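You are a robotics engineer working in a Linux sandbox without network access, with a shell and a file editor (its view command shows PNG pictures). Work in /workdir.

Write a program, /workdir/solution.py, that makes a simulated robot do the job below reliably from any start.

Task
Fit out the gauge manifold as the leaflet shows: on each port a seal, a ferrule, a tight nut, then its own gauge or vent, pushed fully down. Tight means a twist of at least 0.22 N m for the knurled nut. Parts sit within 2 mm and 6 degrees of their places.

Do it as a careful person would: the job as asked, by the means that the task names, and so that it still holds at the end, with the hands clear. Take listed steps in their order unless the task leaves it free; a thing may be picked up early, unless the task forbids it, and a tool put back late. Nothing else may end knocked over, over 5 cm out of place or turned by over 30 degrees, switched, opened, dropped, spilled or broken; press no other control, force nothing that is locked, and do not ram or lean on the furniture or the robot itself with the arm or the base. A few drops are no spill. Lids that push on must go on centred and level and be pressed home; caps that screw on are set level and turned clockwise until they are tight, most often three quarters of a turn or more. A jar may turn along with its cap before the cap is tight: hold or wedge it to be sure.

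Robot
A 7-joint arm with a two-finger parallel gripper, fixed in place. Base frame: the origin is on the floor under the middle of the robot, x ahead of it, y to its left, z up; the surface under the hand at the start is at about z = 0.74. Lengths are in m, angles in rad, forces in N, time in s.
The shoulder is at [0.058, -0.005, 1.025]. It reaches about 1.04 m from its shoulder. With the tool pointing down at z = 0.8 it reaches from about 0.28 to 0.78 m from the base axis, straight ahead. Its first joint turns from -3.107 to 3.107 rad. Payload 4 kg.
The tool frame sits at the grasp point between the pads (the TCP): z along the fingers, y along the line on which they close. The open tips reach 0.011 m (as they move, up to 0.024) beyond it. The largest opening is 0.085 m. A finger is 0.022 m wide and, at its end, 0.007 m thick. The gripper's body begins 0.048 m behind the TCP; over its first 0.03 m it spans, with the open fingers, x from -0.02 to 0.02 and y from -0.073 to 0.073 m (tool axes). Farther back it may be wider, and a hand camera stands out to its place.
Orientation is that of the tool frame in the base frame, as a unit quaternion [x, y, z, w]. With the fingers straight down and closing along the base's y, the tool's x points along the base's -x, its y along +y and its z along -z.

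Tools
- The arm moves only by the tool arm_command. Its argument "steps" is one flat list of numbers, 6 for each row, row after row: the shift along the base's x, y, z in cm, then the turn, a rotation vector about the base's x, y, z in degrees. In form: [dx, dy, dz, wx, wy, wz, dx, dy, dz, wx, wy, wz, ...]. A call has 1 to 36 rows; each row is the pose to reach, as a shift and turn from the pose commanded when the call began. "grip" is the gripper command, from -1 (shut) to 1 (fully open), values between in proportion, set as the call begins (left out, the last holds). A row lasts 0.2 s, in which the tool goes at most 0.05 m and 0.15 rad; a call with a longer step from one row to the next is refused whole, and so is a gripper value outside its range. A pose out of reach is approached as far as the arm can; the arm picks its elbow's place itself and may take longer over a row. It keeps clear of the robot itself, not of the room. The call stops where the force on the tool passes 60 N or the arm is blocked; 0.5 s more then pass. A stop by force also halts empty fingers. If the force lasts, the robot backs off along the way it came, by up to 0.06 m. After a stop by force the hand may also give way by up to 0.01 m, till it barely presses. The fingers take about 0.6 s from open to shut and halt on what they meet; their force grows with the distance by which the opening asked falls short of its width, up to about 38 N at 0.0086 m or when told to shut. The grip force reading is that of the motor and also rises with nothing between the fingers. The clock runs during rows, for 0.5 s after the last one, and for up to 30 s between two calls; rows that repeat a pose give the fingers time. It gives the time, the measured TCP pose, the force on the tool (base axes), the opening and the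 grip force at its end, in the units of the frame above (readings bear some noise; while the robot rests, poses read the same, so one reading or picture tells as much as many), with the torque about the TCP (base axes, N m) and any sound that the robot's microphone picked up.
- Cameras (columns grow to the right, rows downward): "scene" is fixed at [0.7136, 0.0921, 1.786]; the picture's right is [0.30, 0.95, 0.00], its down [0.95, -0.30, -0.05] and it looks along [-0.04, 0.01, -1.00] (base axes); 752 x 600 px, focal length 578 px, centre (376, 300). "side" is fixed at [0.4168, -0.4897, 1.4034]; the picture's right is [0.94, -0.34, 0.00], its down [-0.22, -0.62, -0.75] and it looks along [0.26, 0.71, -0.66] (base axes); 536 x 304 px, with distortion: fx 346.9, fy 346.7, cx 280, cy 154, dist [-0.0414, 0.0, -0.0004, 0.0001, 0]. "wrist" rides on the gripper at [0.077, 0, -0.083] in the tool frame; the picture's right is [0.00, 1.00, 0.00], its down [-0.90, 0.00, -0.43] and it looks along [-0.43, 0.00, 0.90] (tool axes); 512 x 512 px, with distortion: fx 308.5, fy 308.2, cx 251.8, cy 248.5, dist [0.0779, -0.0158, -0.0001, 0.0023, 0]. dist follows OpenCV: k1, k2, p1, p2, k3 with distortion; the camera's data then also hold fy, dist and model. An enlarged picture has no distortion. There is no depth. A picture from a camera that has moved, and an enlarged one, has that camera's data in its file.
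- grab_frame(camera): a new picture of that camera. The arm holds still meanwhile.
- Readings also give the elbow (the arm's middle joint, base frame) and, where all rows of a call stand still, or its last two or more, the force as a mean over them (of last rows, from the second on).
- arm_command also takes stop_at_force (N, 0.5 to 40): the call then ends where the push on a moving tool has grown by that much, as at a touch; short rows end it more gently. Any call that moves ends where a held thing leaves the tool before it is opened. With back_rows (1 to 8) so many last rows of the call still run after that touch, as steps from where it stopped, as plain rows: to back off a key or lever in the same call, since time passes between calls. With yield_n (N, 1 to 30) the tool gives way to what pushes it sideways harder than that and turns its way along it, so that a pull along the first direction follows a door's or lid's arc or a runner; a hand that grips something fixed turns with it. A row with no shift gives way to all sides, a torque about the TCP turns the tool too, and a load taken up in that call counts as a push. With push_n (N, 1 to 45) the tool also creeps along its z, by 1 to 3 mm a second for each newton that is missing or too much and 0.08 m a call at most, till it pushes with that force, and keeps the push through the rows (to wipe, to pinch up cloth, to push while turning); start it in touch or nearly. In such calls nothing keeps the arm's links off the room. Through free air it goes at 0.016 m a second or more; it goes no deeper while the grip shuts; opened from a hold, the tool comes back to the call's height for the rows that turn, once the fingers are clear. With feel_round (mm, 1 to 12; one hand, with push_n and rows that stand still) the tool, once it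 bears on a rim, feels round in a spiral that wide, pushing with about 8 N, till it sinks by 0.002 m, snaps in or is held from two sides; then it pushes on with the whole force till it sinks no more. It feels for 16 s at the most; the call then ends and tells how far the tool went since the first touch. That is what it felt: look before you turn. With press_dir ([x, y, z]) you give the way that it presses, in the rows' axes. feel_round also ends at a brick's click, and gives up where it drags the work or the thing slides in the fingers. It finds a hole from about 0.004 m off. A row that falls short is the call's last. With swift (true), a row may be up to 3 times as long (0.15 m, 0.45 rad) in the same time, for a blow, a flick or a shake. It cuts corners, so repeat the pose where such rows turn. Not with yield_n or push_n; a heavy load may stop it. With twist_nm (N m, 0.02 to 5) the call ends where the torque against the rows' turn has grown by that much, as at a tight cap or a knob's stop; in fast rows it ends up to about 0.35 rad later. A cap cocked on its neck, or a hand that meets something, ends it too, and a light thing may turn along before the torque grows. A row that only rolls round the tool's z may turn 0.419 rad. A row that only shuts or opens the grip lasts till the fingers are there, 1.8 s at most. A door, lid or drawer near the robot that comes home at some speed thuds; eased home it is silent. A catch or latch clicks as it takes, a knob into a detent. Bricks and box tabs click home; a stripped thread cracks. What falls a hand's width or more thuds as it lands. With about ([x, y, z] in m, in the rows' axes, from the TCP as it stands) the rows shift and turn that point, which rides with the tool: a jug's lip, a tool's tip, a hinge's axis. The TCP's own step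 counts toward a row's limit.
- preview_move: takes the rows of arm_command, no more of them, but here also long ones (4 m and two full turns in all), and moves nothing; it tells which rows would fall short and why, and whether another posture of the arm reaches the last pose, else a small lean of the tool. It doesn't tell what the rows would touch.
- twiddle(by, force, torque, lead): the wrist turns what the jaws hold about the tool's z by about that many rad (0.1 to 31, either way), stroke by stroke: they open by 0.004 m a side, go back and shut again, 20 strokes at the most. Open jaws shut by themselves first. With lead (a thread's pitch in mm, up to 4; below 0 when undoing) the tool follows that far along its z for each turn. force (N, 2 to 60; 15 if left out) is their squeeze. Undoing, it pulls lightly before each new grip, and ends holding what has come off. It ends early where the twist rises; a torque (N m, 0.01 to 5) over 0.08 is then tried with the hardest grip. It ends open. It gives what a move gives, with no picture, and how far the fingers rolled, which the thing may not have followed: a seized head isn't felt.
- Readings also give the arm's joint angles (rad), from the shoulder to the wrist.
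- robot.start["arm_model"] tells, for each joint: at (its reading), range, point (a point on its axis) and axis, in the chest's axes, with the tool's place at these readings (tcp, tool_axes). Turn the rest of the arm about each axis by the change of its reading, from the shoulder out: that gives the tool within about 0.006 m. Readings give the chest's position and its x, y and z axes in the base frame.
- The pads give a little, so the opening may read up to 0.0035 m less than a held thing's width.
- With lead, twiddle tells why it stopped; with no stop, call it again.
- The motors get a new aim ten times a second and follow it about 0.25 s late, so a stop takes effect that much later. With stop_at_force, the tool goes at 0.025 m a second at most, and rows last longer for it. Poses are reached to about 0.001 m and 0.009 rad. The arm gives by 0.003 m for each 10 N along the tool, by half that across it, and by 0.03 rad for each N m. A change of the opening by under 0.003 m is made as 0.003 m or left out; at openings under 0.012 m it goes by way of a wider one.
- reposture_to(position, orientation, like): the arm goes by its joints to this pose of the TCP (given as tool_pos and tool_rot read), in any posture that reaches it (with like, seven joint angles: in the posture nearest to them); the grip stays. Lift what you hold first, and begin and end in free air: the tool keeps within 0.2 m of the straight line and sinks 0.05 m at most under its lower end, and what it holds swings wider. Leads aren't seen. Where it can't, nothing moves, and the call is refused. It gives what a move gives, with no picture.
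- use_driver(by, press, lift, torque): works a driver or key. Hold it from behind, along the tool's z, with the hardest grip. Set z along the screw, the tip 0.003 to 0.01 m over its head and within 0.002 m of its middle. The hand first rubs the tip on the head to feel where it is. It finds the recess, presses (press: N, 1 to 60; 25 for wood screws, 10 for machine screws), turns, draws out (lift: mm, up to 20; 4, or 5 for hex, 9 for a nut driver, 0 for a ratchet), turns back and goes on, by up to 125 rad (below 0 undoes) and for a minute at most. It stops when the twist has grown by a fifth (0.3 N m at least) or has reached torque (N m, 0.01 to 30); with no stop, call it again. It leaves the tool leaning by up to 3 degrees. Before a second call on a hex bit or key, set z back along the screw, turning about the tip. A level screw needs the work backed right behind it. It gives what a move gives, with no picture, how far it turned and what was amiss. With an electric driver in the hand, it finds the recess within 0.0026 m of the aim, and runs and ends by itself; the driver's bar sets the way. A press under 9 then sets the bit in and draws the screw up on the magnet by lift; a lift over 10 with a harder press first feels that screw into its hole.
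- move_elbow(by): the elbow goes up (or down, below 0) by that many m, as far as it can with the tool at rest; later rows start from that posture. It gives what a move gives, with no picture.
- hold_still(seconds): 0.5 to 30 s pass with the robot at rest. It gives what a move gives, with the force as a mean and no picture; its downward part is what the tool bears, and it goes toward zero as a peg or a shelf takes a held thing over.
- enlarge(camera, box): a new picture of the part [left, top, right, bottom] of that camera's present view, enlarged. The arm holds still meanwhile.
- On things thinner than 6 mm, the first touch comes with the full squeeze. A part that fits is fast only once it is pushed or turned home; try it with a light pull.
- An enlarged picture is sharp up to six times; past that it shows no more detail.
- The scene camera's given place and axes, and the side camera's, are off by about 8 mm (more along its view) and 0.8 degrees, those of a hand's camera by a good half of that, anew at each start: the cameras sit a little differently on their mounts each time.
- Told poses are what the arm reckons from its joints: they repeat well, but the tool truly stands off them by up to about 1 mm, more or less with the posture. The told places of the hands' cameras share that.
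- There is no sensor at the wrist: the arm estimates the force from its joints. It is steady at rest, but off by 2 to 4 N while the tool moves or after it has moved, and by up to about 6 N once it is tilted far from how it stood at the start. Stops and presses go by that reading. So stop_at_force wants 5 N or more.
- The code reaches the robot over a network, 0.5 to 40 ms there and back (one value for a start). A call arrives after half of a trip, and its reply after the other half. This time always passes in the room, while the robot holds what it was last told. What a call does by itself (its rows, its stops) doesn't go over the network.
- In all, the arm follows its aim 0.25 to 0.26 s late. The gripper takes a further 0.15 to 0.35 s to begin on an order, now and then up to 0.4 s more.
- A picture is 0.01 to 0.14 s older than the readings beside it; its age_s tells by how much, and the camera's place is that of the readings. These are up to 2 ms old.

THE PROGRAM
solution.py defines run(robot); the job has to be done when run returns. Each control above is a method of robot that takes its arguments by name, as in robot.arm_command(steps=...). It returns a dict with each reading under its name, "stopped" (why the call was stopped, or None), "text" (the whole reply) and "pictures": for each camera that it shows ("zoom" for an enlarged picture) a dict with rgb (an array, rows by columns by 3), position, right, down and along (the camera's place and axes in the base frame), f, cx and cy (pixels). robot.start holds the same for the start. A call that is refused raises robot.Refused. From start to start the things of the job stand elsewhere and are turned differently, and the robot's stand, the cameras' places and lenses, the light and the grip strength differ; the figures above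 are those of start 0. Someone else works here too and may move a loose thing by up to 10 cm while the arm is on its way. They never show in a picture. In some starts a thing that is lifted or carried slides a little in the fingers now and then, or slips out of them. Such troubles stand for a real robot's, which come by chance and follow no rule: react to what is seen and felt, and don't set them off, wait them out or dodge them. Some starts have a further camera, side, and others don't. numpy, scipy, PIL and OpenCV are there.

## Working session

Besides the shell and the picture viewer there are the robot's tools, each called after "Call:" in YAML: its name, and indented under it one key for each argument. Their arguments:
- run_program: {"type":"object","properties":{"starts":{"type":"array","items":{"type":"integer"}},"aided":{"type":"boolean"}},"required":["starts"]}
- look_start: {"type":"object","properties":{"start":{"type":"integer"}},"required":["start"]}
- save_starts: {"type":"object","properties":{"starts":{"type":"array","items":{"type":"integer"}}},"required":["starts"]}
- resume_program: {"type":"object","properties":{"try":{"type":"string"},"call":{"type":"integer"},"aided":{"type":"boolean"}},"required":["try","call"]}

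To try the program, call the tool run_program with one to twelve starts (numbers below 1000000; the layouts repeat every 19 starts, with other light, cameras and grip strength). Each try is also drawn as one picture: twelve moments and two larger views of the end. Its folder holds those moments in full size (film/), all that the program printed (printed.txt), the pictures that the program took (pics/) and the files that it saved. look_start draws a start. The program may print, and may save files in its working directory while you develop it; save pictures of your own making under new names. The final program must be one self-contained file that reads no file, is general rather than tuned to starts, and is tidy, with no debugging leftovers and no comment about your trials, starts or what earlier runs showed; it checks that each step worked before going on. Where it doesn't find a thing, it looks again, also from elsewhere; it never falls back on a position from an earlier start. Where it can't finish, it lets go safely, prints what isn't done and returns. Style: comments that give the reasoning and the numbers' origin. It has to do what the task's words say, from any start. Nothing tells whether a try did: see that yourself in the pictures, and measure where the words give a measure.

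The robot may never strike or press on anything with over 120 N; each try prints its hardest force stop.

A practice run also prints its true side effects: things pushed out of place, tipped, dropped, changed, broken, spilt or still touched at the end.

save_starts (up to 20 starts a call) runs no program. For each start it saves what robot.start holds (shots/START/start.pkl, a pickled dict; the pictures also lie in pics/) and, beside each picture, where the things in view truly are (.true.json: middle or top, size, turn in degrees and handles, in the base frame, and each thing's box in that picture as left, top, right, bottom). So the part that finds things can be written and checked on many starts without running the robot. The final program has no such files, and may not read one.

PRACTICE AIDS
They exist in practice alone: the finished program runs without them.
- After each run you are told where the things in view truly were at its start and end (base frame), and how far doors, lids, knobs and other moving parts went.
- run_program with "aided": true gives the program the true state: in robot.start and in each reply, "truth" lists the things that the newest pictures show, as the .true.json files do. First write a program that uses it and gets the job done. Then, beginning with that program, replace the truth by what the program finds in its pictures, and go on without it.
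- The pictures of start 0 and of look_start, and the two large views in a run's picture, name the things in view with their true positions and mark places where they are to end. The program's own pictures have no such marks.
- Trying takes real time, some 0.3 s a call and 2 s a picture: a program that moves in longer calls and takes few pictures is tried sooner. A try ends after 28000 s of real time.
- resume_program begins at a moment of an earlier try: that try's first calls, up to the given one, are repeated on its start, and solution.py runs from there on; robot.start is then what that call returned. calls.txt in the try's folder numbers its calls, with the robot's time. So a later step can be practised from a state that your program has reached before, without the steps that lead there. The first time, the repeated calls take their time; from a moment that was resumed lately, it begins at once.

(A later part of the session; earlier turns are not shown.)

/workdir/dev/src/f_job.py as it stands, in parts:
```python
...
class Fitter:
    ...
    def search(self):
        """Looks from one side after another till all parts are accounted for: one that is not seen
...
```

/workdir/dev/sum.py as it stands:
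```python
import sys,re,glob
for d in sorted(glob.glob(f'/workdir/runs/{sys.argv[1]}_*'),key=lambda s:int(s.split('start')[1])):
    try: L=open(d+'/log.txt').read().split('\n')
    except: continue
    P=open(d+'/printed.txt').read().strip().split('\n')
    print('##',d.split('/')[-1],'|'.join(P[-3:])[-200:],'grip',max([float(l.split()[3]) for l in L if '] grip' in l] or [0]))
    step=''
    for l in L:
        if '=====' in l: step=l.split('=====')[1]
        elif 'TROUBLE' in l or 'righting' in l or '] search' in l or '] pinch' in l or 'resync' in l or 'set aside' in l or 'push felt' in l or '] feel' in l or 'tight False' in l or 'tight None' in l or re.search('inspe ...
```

```bash
cd /workdir; python3 dev/sum.py 063; grep -E "TROUBLE|STOP|glimpse|confirm|unseen|set aside|feel |unwind|tight False|pinch" runs/063_start*/log.txt | cut -c1-220; cat runs/063_start*/printed.txt | head
```

```text
## 063_start157 calls 533 wall 1232 grip 20.0
    [41] search [] []
    seal 3 [100] TROUBLE stopped in row 11: the held thing left the tool; the commanded pose is now the measured one
    seal 3 [107] righting seal [0.5864 0.3923 0.7408] steep False flip False rise 0 [0.    0.007 0.   ] tilt 40 0 seat [0
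    seal 3 [107] righting seal [0.5864 0.3923 0.7408] steep False flip False rise 0 [0.    0.007 0.   ] tilt 40 0 seat [0
    seal 3 [107] righting seal [0.5864 0.3923 0.7408] steep False flip False rise 2 [0.    0.007 0.   ] tilt 40 0 seat [0
    seal 3 [107] righting seal [0.5864 0.3923 0.7408] steep False flip False rise 2 [0.    0.007 0.   ] tilt 40 0 seat [0
    seal 3 [107] righting seal [0.5864 0.3923 0.7408] steep False flip False rise 4 [0.    0.007 0.   ] tilt 20 0 seat [0
    seal 3 [107] righting seal [0.5864 0.3923 0.7408] steep False flip False rise 4 [0.    0.007 0.   ] tilt 20 0 seat [0
    seal 3 [107] righting seal [0.5864 0.3923 0.7408] steep False flip False rise 6 [0. 0. 0.] tilt 0 0 seat [0.4951 0.07
    seal 3 [107] righting seal [0.5864 0.3923 0.7408] steep False flip False rise 6 [0. 0. 0.] tilt 0 0 seat [0.435  0.41
    seal 3 [107] righting seal [0.5864 0.3923 0.7408] steep False flip False rise 6 [0.    0.007 0.   ] tilt 0 0 seat [0.
    seal 3 [107] righting seal [0.5864 0.3923 0.7408] steep False flip False rise 6 [0.    0.007 0.   ] tilt 0 0 seat [0.
    seal 3 [107] righting seal [0.5864 0.3923 0.7408] steep False flip False rise 8 [0. 0. 0.] tilt 0 0 seat [0.4951 0.07
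    seal 3 [107] righting seal [0.5864 0.3923 0.7408] steep False flip False rise 8 [0. 0. 0.] tilt 0 0 seat [0.435  0.41
    seal 3 [111] pinch 0.0124 19.7 [-3.  -0.5  5.4]
    seal 3 [124] TROUBLE the seal does not lie as it seemed to
## 063_start171 calls 614 wall 1414 grip 33.7
    [34] search [] []
    seal 2 [87] righting seal [0.6858 0.2039 0.8154] steep True flip False rise 2 [0. 0. 0.] tilt 0 0 seat [ 0.4851 -0.05
    seal 2 [87] righting seal [0.6858 0.2039 0.8154] steep True flip False rise 2 [0. 0. 0.] tilt 0 0 seat [0.4851 0.3606
    seal 2 [87] righting seal [0.6858 0.2039 0.8154] steep True flip False rise 2 [0.007 0.    0.   ] tilt 0 0 seat [ 0.4
    seal 2 [87] righting seal [0.6858 0.2039 0.8154] steep True flip False rise 2 [0.007 0.    0.   ] tilt 0 0 seat [0.48
    seal 2 [87] righting seal [0.6858 0.2039 0.8154] steep True flip False rise 4 [0. 0. 0.] tilt 0 0 seat [ 0.4851 -0.05
    seal 2 [87] righting seal [0.6858 0.2039 0.8154] steep True flip False rise 4 [0. 0. 0.] tilt 0 0 seat [0.4851 0.3606
    seal 2 [87] righting seal [0.6858 0.2039 0.8154] steep True flip False rise 4 [0.007 0.    0.   ] tilt 0 0 seat [ 0.4
    seal 2 [87] righting seal [0.6858 0.2039 0.8154] steep True flip False rise 4 [0.007 0.    0.   ] tilt 0 0 seat [0.48
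    seal 2 [87] righting seal [0.6858 0.2039 0.8154] steep True flip False rise 6 [0. 0. 0.] tilt 0 0 seat [ 0.4851 -0.05
    seal 2 [87] righting seal [0.6858 0.2039 0.8154] steep True flip False rise 6 [0. 0. 0.] tilt 0 0 seat [0.4851 0.3606
    seal 2 [91] pinch 0.002 28.5 [0.7 0.1 2.3]
    seal 3 [126] TROUBLE the fingers missed the seal
    seal 3 [132] righting seal [ 0.7013 -0.0565  0.7546] steep False flip False rise 0 [0.    0.007 0.   ] tilt -30 0 sea
    seal 3 [132] righting seal [ 0.7013 -0.0565  0.7546] steep False flip False rise 0 [0.    0.007 0.   ] tilt -30 0 sea
    seal 3 [132] righting seal [ 0.7013 -0.0565  0.7546] steep False flip False rise 2 [0. 0. 0.] tilt 0 0 seat [ 0.4851 
    seal 3 [132] righting seal [ 0.7013 -0.0565  0.7546] steep False flip False rise 2 [0. 0. 0.] tilt 0 0 seat [0.4851 0
    seal 3 [132] righting seal [ 0.7013 -0.0565  0.7546] steep False flip False rise 2 [0.    0.007 0.   ] tilt -10 0 sea
    seal 3 [132] righting seal [ 0.7013 -0.0565  0.7546] steep False flip False rise 2 [0.    0.007 0.   ] tilt -10 0 sea
    seal 3 [132] righting seal [ 0.7013 -0.0565  0.7546] steep False flip False rise 4 [0. 0. 0.] tilt 0 0 seat [ 0.4851 
    seal 3 [132] righting seal [ 0.7013 -0.0565  0.7546] steep False flip False rise 4 [0. 0. 0.] tilt 0 0 seat [0.4851 0
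    seal 3 [132] righting seal [ 0.7013 -0.0565  0.7546] steep False flip False rise 4 [0.    0.007 0.   ] tilt -10 0 sea
    seal 3 [132] righting seal [ 0.7013 -0.0565  0.7546] steep False flip False rise 4 [0.    0.007 0.   ] tilt 0 0 seat 
    seal 3 [132] righting seal [ 0.7013 -0.0565  0.7546] steep False flip False rise 6 [0. 0. 0.] tilt 0 0 seat [ 0.4851 
    seal 3 [132] righting seal [ 0.7013 -0.0565  0.7546] steep False flip False rise 6 [0. 0. 0.] tilt 0 0 seat [0.4851 0
    seal 3 [136] pinch 0.0124 33.6 [ 1.  -2.8  3.2]
## 063_start172 calls 495 wall 1138 grip 35.3
    [31] search [] []
    ferrule 1 [120] TROUBLE the ferrule does not lie as it seemed to
## 063_start173 calls 507 wall 1175 grip 30.6
    [47] search [] []
## 063_start175 calls 520 wall 1165 grip 32.7
    [33] search [] []
    seal 3 [90] TROUBLE the fingers missed the seal
    seal 3 [96] righting seal [ 0.5749 -0.115   0.7546] steep True flip False rise 0 [0.    0.007 0.   ] tilt -20 0 seat 
    seal 3 [96] righting seal [ 0.5749 -0.115   0.7546] steep True flip False rise 2 [0. 0. 0.] tilt -10 0 seat [0.3857 0
    seal 3 [96] righting seal [ 0.5749 -0.115   0.7546] steep True flip False rise 2 [0.    0.007 0.   ] tilt -10 0 seat 
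    seal 3 [96] righting seal [ 0.5749 -0.115   0.7546] steep True flip False rise 4 [0. 0. 0.] tilt 0 0 seat [0.3857 0.3
    seal 3 [96] righting seal [ 0.5749 -0.115   0.7546] steep True flip False rise 4 [0.    0.007 0.   ] tilt 0 0 seat [0
    seal 3 [96] righting seal [ 0.5749 -0.115   0.7546] steep True flip False rise 6 [0. 0. 0.] tilt 0 0 seat [0.3857 0.3
    seal 3 [100] pinch 0.0025 27.7 [2.4 1.2 4.1]
## 063_start176 calls 498 wall 1151 grip 31.2
    [41] search [] []
## 063_start177 calls 502 wall 1149 grip 29.7
    [33] search [] []
    ferrule 0 [105] TROUBLE the ferrule does not lie as it seemed to
## 063_start178 calls 515 wall 1199 grip 33.0
    [33] search [] []
    ferrule 3 [169] set aside thermal gauge [0.6847 0.3834 0.794 ] [0.4335 0.4196 0.74  ] False
    nut 3 [371] TROUBLE stopped in row 3: the held thing left the tool; the commanded pose is now the measured one
## 063_start179 calls 501 wall 1204 grip 38.8
    [41] search [] []
    vent fitting 0 [479] push felt 0.2997 None
## 063_start180 calls 491 wall 1167 grip 43.0
    [33] search [] []
## 063_start181 calls 500 wall 1122 grip 28.2
    [33] search [] []
    ferrule 3 [159] TROUBLE stopped in row 7: the held thing left the tool; the commanded pose is now the measured one
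## 063_start1006 calls 516 wall 1206 grip 38.6
    [34] search [] []
    ferrule 3 [170] set aside vent fitting [0.7211 0.1378 0.7858] [0.4841 0.371  0.7398] False
runs/063_start1006/log.txt:[34] confirm thermocouple gauge [0.7374 0.5583 0.7556] False [(array([0.797 , 0.5554, 0.7398]), 0.35), (array([0.7155, 0.5487, 0.7398]), 3.27), (array([0.7935, 0.5512, 0.7556]), 0.6)]
runs/063_start1006/log.txt:[170] set aside vent fitting [0.7211 0.1378 0.7858] [0.4841 0.371  0.7398] False
runs/063_start1006/log.txt:[172] unseen vent fitting
runs/063_start1006/log.txt:[472] unseen thermocouple gauge
runs/063_start1006/log.txt:[475] confirm thermocouple gauge [0.7155 0.5487 0.7923] True [(array([0.7157, 0.5492, 0.7398]), 3.26)]
runs/063_start157/log.txt:[100] STOP [ 0.0778  0.5947 -0.9575] 11 [ 0.57  0.96 -0.08  0.8   0.06  1.39 -0.41] [ 0.6   0.95  0.    0.8  -0.    1.39 -0.38] [-2.2, -1.3, 0.0] stopped in row 11: the held thing left the tool;
runs/063_start157/log.txt:[100] TROUBLE stopped in row 11: the held thing left the tool; the commanded pose is now the measured one
runs/063_start157/log.txt:[111] pinch 0.0124 19.7 [-3.  -0.5  5.4]
runs/063_start157/log.txt:[124] TROUBLE the seal does not lie as it seemed to
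runs/063_start171/log.txt:[34] confirm thermocouple gauge [0.6339 0.2907 0.7925] True [(array([0.6338, 0.2917, 0.74  ]), 2.29)]
runs/063_start171/log.txt:[91] pinch 0.002 28.5 [0.7 0.1 2.3]
runs/063_start171/log.txt:[126] TROUBLE the fingers missed the seal
runs/063_start171/log.txt:[136] pinch 0.0124 33.6 [ 1.  -2.8  3.2]
runs/063_start172/log.txt:[120] TROUBLE the ferrule does not lie as it seemed to
runs/063_start175/log.txt:[90] TROUBLE the fingers missed the seal
runs/063_start175/log.txt:[100] pinch 0.0025 27.7 [2.4 1.2 4.1]
runs/063_start177/log.txt:[105] TROUBLE the ferrule does not lie as it seemed to
runs/063_start178/log.txt:[169] set aside thermal gauge [0.6847 0.3834 0.794 ] [0.4335 0.4196 0.74  ] False
runs/063_start178/log.txt:[371] STOP [ -77.1149 -203.1054   -6.1   ] 10 [-0.05  0.67 -0.62  1.58  0.43  1.04 -0.17] [0.33 0.58 0.   1.59 0.   0.97 0.19] [2.2, 0.6, -0.7] stopped in row 3: the held thing left the tool; th
runs/063_start178/log.txt:[371] TROUBLE stopped in row 3: the held thing left the tool; the commanded pose is now the measured one
runs/063_start179/log.txt:[39] glimpse cold cathode gauge [0.7102 0.1109 0.7948]
runs/063_start181/log.txt:[159] STOP [ 19.3197  -3.5815 -42.2832] 9 [ 0.9   1.23  0.41  0.78  0.52  0.72 -1.34] [ 0.77  1.21  0.    0.77  0.99  0.84 -1.52] [0.2, -1.3, -0.7] stopped in row 7: the held thing left the tool
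runs/063_start181/log.txt:[159] TROUBLE stopped in row 7: the held thing left the tool; the commanded pose is now the measured one
calls 516 wall 1206
calls 533 wall 1232
calls 614 wall 1414
calls 495 wall 1138
calls 507 wall 1175
calls 520 wall 1165
calls 498 wall 1151
calls 502 wall 1149
calls 515 wall 1199
calls 501 wall 1204
```

```bash
cd /workdir; cat dev/lg.sh; dev/lg.sh 063_start171 118 128 | cut -c1-260; echo; dev/lg.sh 063_start175 82 92 | cut -c1-260; python3 dev/drops.py 063
```

```text
#!/bin/bash
# lg.sh RUN a b [width]
awk -v a=$2 -v b=$3 '{n=substr($1,2,length($1)-2)+0; if(n>=a&&n<=b) print}' /workdir/runs/$1/log.txt | grep -v "\] travel\|\] things\|\] stroke" | cut -c1-${4:-200}
[120] seal 1 0
[120] inspect seal [0. 0. 0.]
[120] ===== seal 3
[120] plan seal [ 0.6879 -0.0604  0.757 ] tilt 0 higher 0 room 9.568 21.52 cost 1.13
[122] plan seal [ 0.6892 -0.0604  0.757 ] tilt 0 higher 0 room 9.568 21.52 cost 0.9782
[124] measure seal [ 0.6896 -0.0599  0.755 ] [0.4375 0.4844 0.    ] 2.54 
[125] descend [-0.1174 -0.1519  0.3431] [-0.4 -0.3  2. ] 
[126] grip 0.0028 0 [ 1.8 -0.6  5.8]
[126] TROUBLE the fingers missed the seal

[84] seal 1 0
[84] inspect seal [0. 0. 0.]
[84] ===== seal 3
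[84] plan seal [ 0.5687 -0.1216  0.7574] tilt 0 higher 0 room 6.068 25.57 cost 0.8469
[86] plan seal [ 0.5699 -0.1204  0.7574] tilt 0 higher 0 room 9.568 25.57 cost 0.9179
[88] measure seal [ 0.5689 -0.1208  0.7554] [-1.0625 -0.3906  0.    ] 3.009 
[89] descend [0.416  0.554  0.1444] [2.6 0.1 2.9] 
[90] grip 0.002 27.4 [2.9 1.  4.7]
[90] TROUBLE the fingers missed the seal
063_start157 100 seal t 5.0 calls 2 from [0.661 0.035 0.78 ] to [0.596 0.372 0.901] w 0.0132 18.7 -> 0.0027 stopped in row 11
       100 [([0.576, 0.417, 0.765], 53)]
       101 [([0.586, 0.392, 0.742], 180)]
063_start171 126 seal t 14.0 calls 9 from [0.686 0.2   0.841] to [ 0.69  -0.06   0.781] w 0.036 0.0 -> 0.0028 stopped in row 1:
       126 [([0.685, 0.2, 0.811], 180), ([0.699, -0.058, 0.756], 3)]
       127 [([0.685, 0.2, 0.811], 180), ([0.701, -0.057, 0.757], 1)]
       128 [([0.685, 0.2, 0.811], 180), ([0.701, -0.057, 0.757], 0)]
063_start178 371 nut t 3.7 calls 2 from [0.473 0.094 0.765] to [0.522 0.157 0.89 ] w 0.0405 32.4 -> 0.03 stopped in row 3:
       371 [([0.483, 0.104, 0.749], 0)]
063_start181 159 ferrule t 1.8 calls 1 from [0.812 0.427 0.766] to [0.785 0.432 0.848] w 0.0274 23.9 -> 0.0187 stopped in row 7:
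       159 [([0.828, 0.446, 0.745], 180)]
```

```bash
cd /workdir; for d in runs/05[1-9]_* runs/06[0-9]_*; do [ -f $d/log.txt ] && awk -v d=$d '/=====/{s=$3" "$4} /\] measure seal/{m=$0} /\] descend/{de=$0} /\] grip /{g=$0} /missed the seal/{print d, s; print "   " m; print "   " de; print "   " g}' $d/log.txt; done | cut -c1-150 | head -120; grep -l "===== seal 3" runs/05[1-9]_*/log.txt runs/06*/log.txt | wc -l
```

```text
runs/054_start137 seal 3
   [86] measure seal [ 0.5688 -0.1201  0.7558] [-1.3437 -0.6719  0.    ] 3.175 
   [87] descend [-0.0195  0.4651  0.0453] [-0.2  0.9  0.5] 
   [88] grip 0.0043 0.8 [-1.1  0.8  1.5]
runs/058_start157 seal 3
   [120] measure seal [0.5325 0.5198 0.741 ] [-0.3594  0.1562  0.    ] 2.032 
   [121] descend [0.6409 0.0379 3.3432] [-1.8 -2.1  5.8] 
   [122] grip 0.0032 0.1 [0.5 0.6 3. ]
runs/058_start157 seal 3
   [140] measure seal [0.533  0.5187 0.741 ] [-0.0313 -0.7187  0.    ] 2.104 
   [141] descend [0.0024 0.7569 3.2432] [-1.  -1.6  5.6] 
   [142] grip 0.0024 0.4 [-0.7 -1.2  4.9]
runs/058_start157 seal 3
   [160] measure seal [0.5327 0.5207 0.741 ] [-1.0781 -0.6094  0.    ] 1.984 
   [161] descend [-0.2021  0.0191  3.4432] [ 0.1 -1.4  6.1] 
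   [162] grip 0.004 0.1 [1.5 0.  6.4]
runs/058_start157 seal 3
   [180] measure seal [0.5334 0.5201 0.741 ] [-0.7969 -0.7344  0.    ] 1.955 
   [181] descend [0.4901 0.4449 3.0432] [-0.7 -1.4  5.1] 
   [182] grip 0.0036 0 [-0.7 -1.1  6.3]
runs/058_start157 seal 3
   [200] measure seal [0.5339 0.5258 0.741 ] [-0.4375 -0.2969  0.    ] 2.052 
   [201] descend [0.0535 0.6899 3.2432] [-1.1 -1.4  5.8] 
   [202] grip 0.0032 0.1 [ 0.4 -1.5  9. ]
runs/063_start171 seal 3
   [124] measure seal [ 0.6896 -0.0599  0.755 ] [0.4375 0.4844 0.    ] 2.54 
   [125] descend [-0.1174 -0.1519  0.3431] [-0.4 -0.3  2. ] 
   [126] grip 0.0028 0 [ 1.8 -0.6  5.8]
runs/063_start175 seal 3
   [88] measure seal [ 0.5689 -0.1208  0.7554] [-1.0625 -0.3906  0.    ] 3.009 
   [89] descend [0.416  0.554  0.1444] [2.6 0.1 2.9] 
   [90] grip 0.002 27.4 [2.9 1.  4.7]
63
```

```bash
cd /workdir; cat dev/src/a_head.py; cat dev/src/e_plan.py
```

```text
"""Fits out the gauge manifold: a seal, a ferrule, a tight nut and a gauge on each of four ports.

The steps follow the leaflet: all seals, all ferrules, all nuts, then the gauges. The hand camera
is first calibrated on the ports, which are bolted down. From then on each wide picture updates a
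list of the loose things, and each grasp is chosen against that list for reach and clearance. A
part is measured on the table, again in the fingers, and last in its place.

Lengths are in m and angles in rad; the tables of shapes are in mm.
"""
import itertools
from contextlib import suppress
from copy import copy
from dataclasses import dataclass, replace
from functools import cached_property

import cv2
import numpy as np
from scipy.optimize import least_squares
from scipy.spatial.transform import Rotation

MM = 0.001
DEG = np.pi / 180
EAST, NORTH, UP = np.eye(3)


class Trouble(Exception):
    """A step did not work; the caller looks again and tries anew."""


class NoRoom(Trouble):
    """No grasp fits; something has to be set aside first."""


class Lost(Trouble):
    """A part is nowhere to be seen."""


# ---------------------------------------------------------------------------------- geometry

def unit(v):
    return v / np.linalg.norm(v, axis=-1, keepdims=True)


def wrap(angle):
    return (angle + np.pi) % (2 * np.pi) - np.pi


def heading(v):
    return np.arctan2(v[..., 1], v[..., 0])


def gap(a, b):
    """Distance as seen from above."""
    return np.linalg.norm((a - b)[..., :2], axis=-1)


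def turn(rotvec):
    return Rotation.from_rotvec(rotvec).as_matrix()


def lattice(*axes):
    """All combinations of the given values, one to a row."""
    return np.stack(np.meshgrid(*axes, indexing="ij"), -1).reshape(-1, len(axes)).astype(float)


def circle(radius, z=0.0, n=48):
    a = np.arange(n) * 2 * np.pi / n
    return np.stack([radius * np.cos(a), radius * np.sin(a), np.full(n, z)], 1)


@dataclass(eq=False)
class Pose:
    """A frame: its origin, and its axes as the columns of R."""
    p: np.ndarray
    R: np.ndarray

    @staticmethod
    def level(p, yaw=0.0):
        return Pose(np.array(p, float), turn(UP * yaw))

    @property
    def axis(self):
        return self.R[:, 2]

    @property
    def yaw(self):
        return heading(self.R[:, 0])

    def __call__(self, local):
        return np.asarray(local) @ self.R.T + self.p

    def __mul__(self, inner):
        return Pose(self(inner.p), self.R @ inner.R)

    def local(self, points):
        return (np.asarray(points) - self.p) @ self.R

    def inverse(self):
        return Pose(self.local(np.zeros(3)), self.R.T)

    def shifted(self, by):
        return Pose(self.p + by, self.R)

    def turned(self, rotvec, pivot):
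        R = turn(rotvec)
        return Pose(R @ (self.p - pivot) + pivot, R @ self.R)


# ------------------------------------------------------------------------------------ shapes
# All sizes were measured in enlarged pictures of the calibrated hand camera.

MAT, WHITE, DARK, YELLOW, RED, BLUE, GREEN, OTHER, STEEL, BRASS = range(10)
SHINE = {STEEL: WHITE, BRASS: YELLOW}   # bare metal has a colour only where it mirrors the ceiling


class Shape:
    """A turned part. Its outline runs up the outside and, for a ring, down the inside, as
    (radius, height over the foot) and, for a gauge, the finish of the stretch that follows."""

    def __init__(self, name, outline, creases, grip_at=0.0):
        self.name = name
        self.outline = np.array([row[:2] for row in outline]) * MM
        self.finishes = [row[-1] for row in outline]
        self.creases = np.array(creases) * MM   # the circles that show as edges
        self.radius, self.height = self.outline.max(0)
        self.grip_at = grip_at * MM             # the height at which the pads bear
        # The section on a 0.25 mm raster, shrunk so that no surface hides itself.
        section = np.zeros((480, 128), np.uint8)
        cv2.fillPoly(section, [np.round(self.outline / (0.25 * MM) + [0, 8]).astype(np.int32)], 1)
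        self.section = cv2.erode(section, np.ones((3, 3), np.uint8))

    def hides(self, points, eye):
        """Which points, given in the part's frame, it hides from an eye in that frame."""
        walk = points[:, None] + unit(eye - points)[:, None] * np.geomspace(MM, 0.11, 40)[:, None]
        r = np.clip(np.hypot(walk[..., 0], walk[..., 1]) / (0.25 * MM) + 0.5, 0, 127).astype(int)
        z = np.clip(walk[..., 2] / (0.25 * MM) + 8.5, 0, 479).astype(int)
        return self.section[z, r].any(1)

    def stretches(self):
        return zip(self.outline, self.outline[1:], self.finishes)

    def edges(self, eye):
        """Points on the visible creases and long flanks, and the way the edge runs at each."""
        points = [circle(r, z, 72) for r, z in self.creases]
        ways = [np.cross(UP, ring) for ring in points]
        for (r0, z0), (r1, z1), _ in self.stretches():
            if r0 == r1 and z1 - z0 > 10 * MM and np.hypot(*eye[:2]) > 1.3 * r0:
                spread = np.arccos(r0 / np.hypot(*eye[:2]))
                for a in heading(eye) + np.array([-spread, spread]):
                    points.append(lattice([r0 * np.cos(a)], [r0 * np.sin(a)], np.arange(z0, z1, MM)))
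                    ways.append(np.tile(UP, (len(points[-1]), 1)))
        points, ways = np.vstack(points), unit(np.vstack(ways))
        seen = ~self.hides(points, eye)
        return points[seen], ways[seen]


class Torus(Shape):
    """A ring of round cord: its edges are its outline, which depends on the eye."""

    def edges(self, eye):
        cord = self.height / 2
        core = circle(self.radius - cord, cord, 72)
        ways = unit(np.cross(UP, core))
        out = cord * unit(np.cross(ways, eye - core))
        return np.vstack([core + out, core - out]), np.vstack([ways, ways])


SEAL = Torus("seal", [(10, 2), (10.6, 0), (13.4, 0), (14, 2), (13.4, 4), (10.6, 4)], creases=[], grip_at=2)
FERRULE = Shape("ferrule", [(14, 0), (14, 9), (13, 10), (10.7, 10), (9.8, 9), (9.8, 0)],
                creases=[(14, 9), (13, 10), (10.7, 10), (9.8, 9)], grip_at=7)
NUT = Shape("nut", [(20.5, 0), (20.5, 17), (19.7, 18), (11.3, 18), (10, 17), (10, 14), (17, 14), (17, 0)],
            creases=[(20.5, 17), (19.7, 18), (11.3, 18), (10, 17)], grip_at=9)
UPENDED_NUT = Shape("upended nut", [(20.5, 0), (20.5, 17), (19.7, 18), (18, 18), (17, 17), (17, 4), (10, 4), (10, 0)],
                    creases=[(20.5, 17), (19.7, 18), (18, 18), (17, 17), (10, 4)])
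PORT = Shape("port", [(15, 0), (15, 9), (16.8, 11), (16.8, 19.3), (16.2, 20), (15, 20), (14.2, 19.3),
                      (14.2, 12.8), (10.6, 12.8), (9.9, 12), (9.9, 0)],
             creases=[(16.8, 19.3), (16.2, 20), (15, 20), (14.2, 19.3), (10.6, 12.8)])

STEM = [(0, 0, OTHER), (9.5, 0, STEEL), (9.5, 42, OTHER)]
VENT = Shape("vent fitting",
             STEM + [(13, 42, BRASS), (13, 70, BRASS), (4.5, 70, OTHER), (4.5, 76, YELLOW),
                     (17.2, 76, YELLOW), (17.2, 90, YELLOW), (15, 92, YELLOW), (0, 92, YELLOW)],
             creases=[(9.5, 0), (13, 42), (13, 70), (17.2, 76), (17, 90), (15, 92)], grip_at=83)
COLD_CATHODE = Shape("cold cathode gauge",
                     STEM + [(17, 42, STEEL), (17, 50, BLUE), (25, 50, BLUE), (25, 94, BLUE),
                             (23, 96, BLUE), (7, 96, STEEL), (7, 110, STEEL), (0, 110, STEEL)],
                     creases=[(9.5, 0), (25, 50), (25, 94), (23, 96), (7, 110)], grip_at=78)
THERMOCOUPLE = Shape("thermocouple gauge",
                     STEM + [(15.8, 42, GREEN), (15.8, 84, GREEN), (14.8, 84, DARK), (14.8, 93, DARK),
                             (14, 94, DARK), (3.8, 94, DARK), (3.8, 105, DARK), (0, 105, DARK)],
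                     creases=[(9.5, 0), (15.8, 42), (15.8, 84), (14.8, 93), (14, 94), (3.8, 105)], grip_at=70)
THERMAL = Shape("thermal gauge",
                STEM + [(13, 42, STEEL), (13, 50, RED), (20, 50, RED), (20, 97, RED), (17, 100, RED),
                        (6, 100, DARK), (6, 108, DARK), (0, 108, DARK)],
                creases=[(9.5, 0), (20, 50), (20, 97), (17, 100), (6, 108)], grip_at=80)

RINGS = (SEAL, FERRULE, NUT)
# In the leaflet's order from the yellow end cap: VENT, HIGH VAC, FORELINE, ROUGH.
GAUGES = (VENT, COLD_CATHODE, THERMOCOUPLE, THERMAL)
PAINT = {VENT: YELLOW, COLD_CATHODE: BLUE, THERMOCOUPLE: GREEN, THERMAL: RED}

# The manifold's frame lies on the table under the middle of its bar, x away from the end cap.
PORT_FEET = np.array([[x, 0, 56] for x in (-120, -40, 40, 120)]) * MM
BAR_TOP = 52 * MM
MAT_END, MAT_FRONT = 0.44, 0.26   # the mat, which lies under it, reaches this far along x and y
END_CAP = np.array([-176, 0, 50]) * MM
RIDGE_Y, RIDGE_TOP = 30 * MM, 15 * MM   # the seals lie on two ridges that run along their board's x
LEAFLET_SLOPE = np.array([0, np.sin(30 * DEG), np.cos(30 * DEG)])   # from its lower edge, x, up


@dataclass(eq=False)
class Thing:
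    """A loose part; the origin of its pose is the middle of its foot."""
    shape: Shape
    pose: Pose
    score: float = 0.0    # the best that it has matched in this place
    askew: bool = False   # a ring that may not lie flat, or the right way up, as its pose says
    steep: bool = False   # such a ring on its side; then its faces look along the y of its pose

    @property
    def middle(self):
        return self.pose(UP * self.shape.height / 2)

    @property
    def upright(self):
        return self.pose.axis[2] > 0.7



# ---------------------------------------------------------------------------------- planning

CRUISE = 0.125                 # over the table; the tallest loose gauge stands 0.110
# The fingers' angle to a part's axis, the likeliest first; from 90 on, they suit only what lies.
TILTS = np.array([0, 10, 20, -10, 30, -20, 40, -30, 50, 58, -40, 65, 72, -50, -58,
                  90, -90, -72, 105, -105, 120, -120, 135, -135]) * DEG
SPINS = np.arange(36) * 10 * DEG
STROKE_STEP = 5                # degrees
LIFTING_REACH = 0.87           # the shoulder can't lift the heaviest gauge from 0.92 m, and barely from 0.9


def shut_width(shape):
    """The opening with the part in the fingers. The rubber seal holds only as a slim oval."""
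    return 12.8 * MM if shape is SEAL else 2 * shape.radius


def open_width(shape):
    return 2 * shape.radius + (8 if shape in RINGS else 16) * MM


def straight_rise(shape):
    """How far the hand goes straight up or down at a part: a gauge's stem is 35 mm in its port."""
    return (22 if shape in RINGS else 45) * MM


def hold_for(shape, tilt, higher=0.0):
    """The tool's pose in the part's frame, closing along its y; `higher` makes the grasp less deep."""
    R, tip = attitude(0, tilt), tip_length(shut_width(shape))
    if shape in GAUGES:   # 9 mm of pad beyond the axis leave the tips clear of the table under a lying one
        return Pose(UP * shape.grip_at - R[:, 2] * (tip - 9 * MM + higher), R)
    # The pads' lowest corner stays over the port's rim, which the ferrule enters by 3 mm. The seal
    # flips out unless they reach down to its foot; much deeper, they would also grip its ridge.
    # Tilted, the corner moves in on the part's axis, so that the pads still bear from 1.5 mm over it.
    low = {SEAL: -2.2 if 0 < abs(tilt) < 35 * DEG else -0.8, FERRULE: 4, NUT: 3}[shape] * MM + higher
    slope, side = max(np.tan(abs(tilt)), 0.01), -1 if tilt < 0 else 1
    behind = np.clip(1.5 * (1 / slope - slope), -5, 11 * np.cos(tilt)) * MM
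    return Pose(np.array([-side * behind, 0, low]) - R @ [-side * 11 * MM, 0, tip], R)


def loaded(width, shape=None, hold=None):
    """The hand's spheres together with points on what it holds, which may brush what it lay against."""
    points, radii = hand_spheres(width)
    load = np.empty((0, 3)) if shape is None else part_corners(shape, hold.inverse())
    return np.vstack([points, load]), np.append(radii, np.full(len(load), -2 * MM))


def lowest(pose, spheres):
    return (pose(spheres[0])[:, 2] - spheres[1]).min()


def raised(pose, spheres, floor, way=UP):
    """The pose, lifted that way till all is over `floor` and drawn in as far as the reach asks."""
    pose = pose.shifted(way * max(0, floor - lowest(pose, spheres)) / way[2])
    wrist = wrist_of(pose)
    excess = gap(wrist, 0) - np.sqrt(max((STRETCH - 4 * MM) ** 2 - wrist[2] ** 2, 0.1))
    return pose.shifted(-max(excess, 0) * unit(wrist * [1, 1, 0]))


@dataclass
class Approach:
    """The way down to a grasp: from `hover` to `above`, and then straight to `goal`."""
    cost: float
    hover: Pose
    above: Pose
    goal: Pose


def best_approach(bench, thing, hold, ignore, start):
    """Spins the hand round a part; gives the approach with the most room, or None."""
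    shape, at = thing.shape, thing.pose
    empty, full = hand_spheres(open_width(shape)), loaded(shut_width(shape), shape, hold)
    on_ridge = shape is SEAL and not thing.askew and bench.on_board(at.p) and at.p[2] > bench.table + RIDGE_TOP / 2
    options, paths = [], []
    for spin in SPINS + (bench.board.yaw - at.yaw if on_ridge else 0):
        goal = at * Pose.level(np.zeros(3), spin) * hold
        # The fingers point downwards and close on a level line; round a lying gauge they may lean, for reach.
        lean = abs(goal.R[2, 1])
        if (goal.axis[2] > -0.25 or lean > (0.1 if shape in RINGS else 0.55)
                or lowest(goal, empty) < bench.table - 0.3 * MM or strain(goal) == np.inf):
            continue
        # A seal is best taken across its ridge; any other way, the tips bear on the ridge.
        on_top = on_ridge and abs(goal.R[:, 1] @ bench.board.R[:, 0]) > 0.1
        if on_top and lowest(goal, empty) < at.p[2] - 0.3 * MM:
            continue
        # What is too heavy to lift out there slides in along the table till it comes off.
        excess = max(0, gap(goal.p, SHOULDER) - LIFTING_REACH) if shape is COLD_CATHODE else 0
        drawn = goal.shifted(-excess * unit(goal.axis * [1, 1, 0])) if excess else goal
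        above = drawn.shifted(UP * straight_rise(shape))
        # Rising partly backwards keeps the part in the camera's view.
        hover = raised(above, full, max(bench.table + CRUISE, at.p[2] + 0.06), unit(UP - goal.axis))
        cost = max(strain(pose) for pose in (goal, above, hover))
        if cost < np.inf:
            slant, detour = np.arccos(min(1, -goal.axis[2])), Rotation.from_matrix(hover.R @ start.R.T).magnitude()
            cost += 0.6 * slant + 0.4 * slant**2 + 0.05 * detour + 3 * lean + 0.7 * on_top
            cost += 3 * thing.steep * abs(np.sin(spin))
            options.append(Approach(cost, hover, above, goal))
            path = [straight(above, hover, share) for share in np.linspace(0, 1, 5)]
            paths.append([np.vstack([a(empty[0]), b(full[0])]) for a, b in zip([goal] + path, [above] + path)])
            if shape is COLD_CATHODE:
                slid = [straight(goal, drawn, k / 6) if excess else above for k in range(1, 6)]
                paths[-1] += [np.vstack([pose(empty[0]), pose(full[0])]) for pose in slid]
            if thing.askew:   # the fingers must not shut on what it lies on
                paths[-1].append(np.vstack([goal(hand_spheres(shut_width(shape))[0]), above(full[0])]))
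    if not options:
        return None
    ignore = [*ignore, bench.board] if on_ridge else ignore
    rooms = bench.clearance(np.array(paths), np.append(empty[1], full[1]), ignore).min(1)
    for option, room in zip(options, rooms):
        option.cost += 3 * max(0, 1 - room / (12 * MM)) ** 2
        option.room = room #DEV
    return min((o for o, room in zip(options, rooms) if room > 0.5 * MM), key=lambda o: o.cost, default=None)


@dataclass
class Plan:
    cost: float
    thing: Thing
    pick: Approach


def best_plan(bench, things, seat, ignore, start):
    """Which of these things to take, and how, so that it can be set down at `seat`."""
    best, shape = None, things[0].shape
    # Beside a bracket, a ring can still be taken by its upper part; a lying gauge leaves more room to lean.
    heights = {SEAL: [0], FERRULE: (0, 2.8), NUT: (0, 4.5, 10)}.get(shape, [0] if things[0].upright else (0, 4.5))
    for higher, tilt in lattice(np.array(heights) * MM, TILTS):
        cost = 0.6 * max(0, -tilt) + 2.5 * higher / min(shape.height, NUT.height)   # tilted back, the camera sees less
        hold = hold_for(shape, tilt, higher)
        for thing in things:
            if best and best.cost < cost + 0.6 * abs(tilt) * (thing.upright + (seat.axis[2] > 0.7)):   # it can't win
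                continue
            pick = best_approach(bench, thing, hold, [thing, *ignore], start)
            if pick is None or (best and best.cost < cost + pick.cost):
                continue
            put = best_approach(bench, Thing(shape, seat), hold, [thing, *ignore], pick.goal)
            total = put and cost + pick.cost + put.cost + 0.3 * gap(pick.hover.p, start.p)
            if put and (best is None or total < best.cost):
                best = Plan(total, thing, pick)
                best.put, best.tilt, best.higher = put, tilt, higher #DEV
    return best


def nut_stroke(bench, foot, ignore):
    """The tool's poses along the longest clockwise stroke for which there is room."""
    points, radii = hand_spheres(open_width(NUT))
    best = []
    for tilt in np.array([0, 8, 16, 25]) * DEG:
        poses = [Pose.level(foot, bearing(foot) + spin) * hold_for(NUT, tilt)
                 for spin in np.arange(120, -121, -STROKE_STEP) * DEG]
        rooms = bench.clearance(np.array([pose(points) for pose in poses]), radii, ignore)
        stroke = []
        for pose, room in zip(poses, rooms):
            stroke = stroke + [pose] if room > 5 * MM and strain(pose.shifted(UP * straight_rise(NUT))) < np.inf else []
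            best = max(best, stroke, key=len)
        if len(best) > 18:
            return best
    return best if len(best) > 9 else None
```

```bash
cd /workdir; for d in runs/05[1-9]_* runs/063_*; do [ -f $d/log.txt ] && awk -v d=$d '/\] plan seal/{p=$0} /\] grip /{ if(p!=""){print d, p, "|", $3, $4}; p=""} /=====/{p=""}' $d/log.txt; done > /tmp/sg.txt; wc -l /tmp/sg.txt; python3 - <<'E'
import re,numpy as np
rows=[]
for l in open('/tmp/sg.txt'):
    m=re.search(r'start(\d+) .*plan seal \[(.*?)\] tilt (\S+) higher \S+ room (\S+) (\S+) cost (\S+) \| (\S+) (\S+)',l)
    p=list(map(float,m[2].split()))
    rows.append((int(m[1]),p,float(m[3]),float(m[4]),float(m[6]),float(m[7]),float(m[8])))
b=[r for r in rows if r[1][2]>0.752]
print(len(b))
for r in sorted(b,key=lambda r:(r[0]%19,round(r[1][0],2),round(r[1][1],2))):
    if r[4]>0.7 or r[5]<0.008: print(r[0]%19,r)
E
```

```text
266 /tmp/sg.txt
248
0 (114, [0.6892, -0.061, 0.7571], 0.0, 9.568, 0.9415, 0.0125, 33.8)
0 (133, [0.6916, -0.0616, 0.7577], 0.0, 9.568, 0.9707, 0.0129, 36.0)
0 (171, [0.6892, -0.0604, 0.757], 0.0, 9.568, 0.9782, 0.0028, 0.0)
3 (117, [0.3805, -0.5149, 0.7572], 0.0, 7.11, 1.412, 0.0128, 24.2)
3 (136, [0.3816, -0.5129, 0.7574], 0.0, 5.823, 1.71, 0.0131, 20.3)
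3 (155, [0.38, -0.5145, 0.7575], 0.0, 7.157, 1.397, 0.0132, 22.3)
4 (137, [0.5702, -0.1194, 0.7578], 0.0, 9.568, 0.9165, 0.0043, 0.8)
4 (156, [0.57, -0.1202, 0.7572], 0.0, 9.568, 0.9179, 0.0131, 23.5)
4 (175, [0.5699, -0.1204, 0.7574], 0.0, 9.568, 0.9179, 0.002, 27.4)
5 (119, [0.6623, 0.0344, 0.7574], 0.0, 9.568, 0.8958, 0.0127, 22.3)
5 (138, [0.6612, 0.0342, 0.7573], 0.0, 9.568, 0.9115, 0.0133, 22.2)
5 (157, [0.6619, 0.0341, 0.758], 0.0, 9.568, 0.8814, 0.0128, 18.7)
5 (157, [0.6617, 0.0342, 0.7578], 0.0, 9.568, 0.8875, 0.0132, 18.7)
5 (176, [0.6609, 0.0339, 0.7572], 0.0, 9.568, 0.8866, 0.0127, 24.4)
18 (1006, [0.6548, -0.1148, 0.7568], 0.0, 9.568, 0.8599, 0.0129, 30.6)
18 (1006, [0.6542, -0.1141, 0.7568], 0.0, 9.568, 0.8604, 0.0129, 29.9)
18 (113, [0.6551, -0.1174, 0.7571], 0.0, 9.568, 0.86, 0.0129, 22.2)
18 (132, [0.6553, -0.1174, 0.7573], 0.0, 9.568, 0.8607, 0.0129, 29.2)
18 (1006, [0.6552, -0.1142, 0.7568], 0.0, 9.568, 0.8602, 0.0129, 31.8)
```

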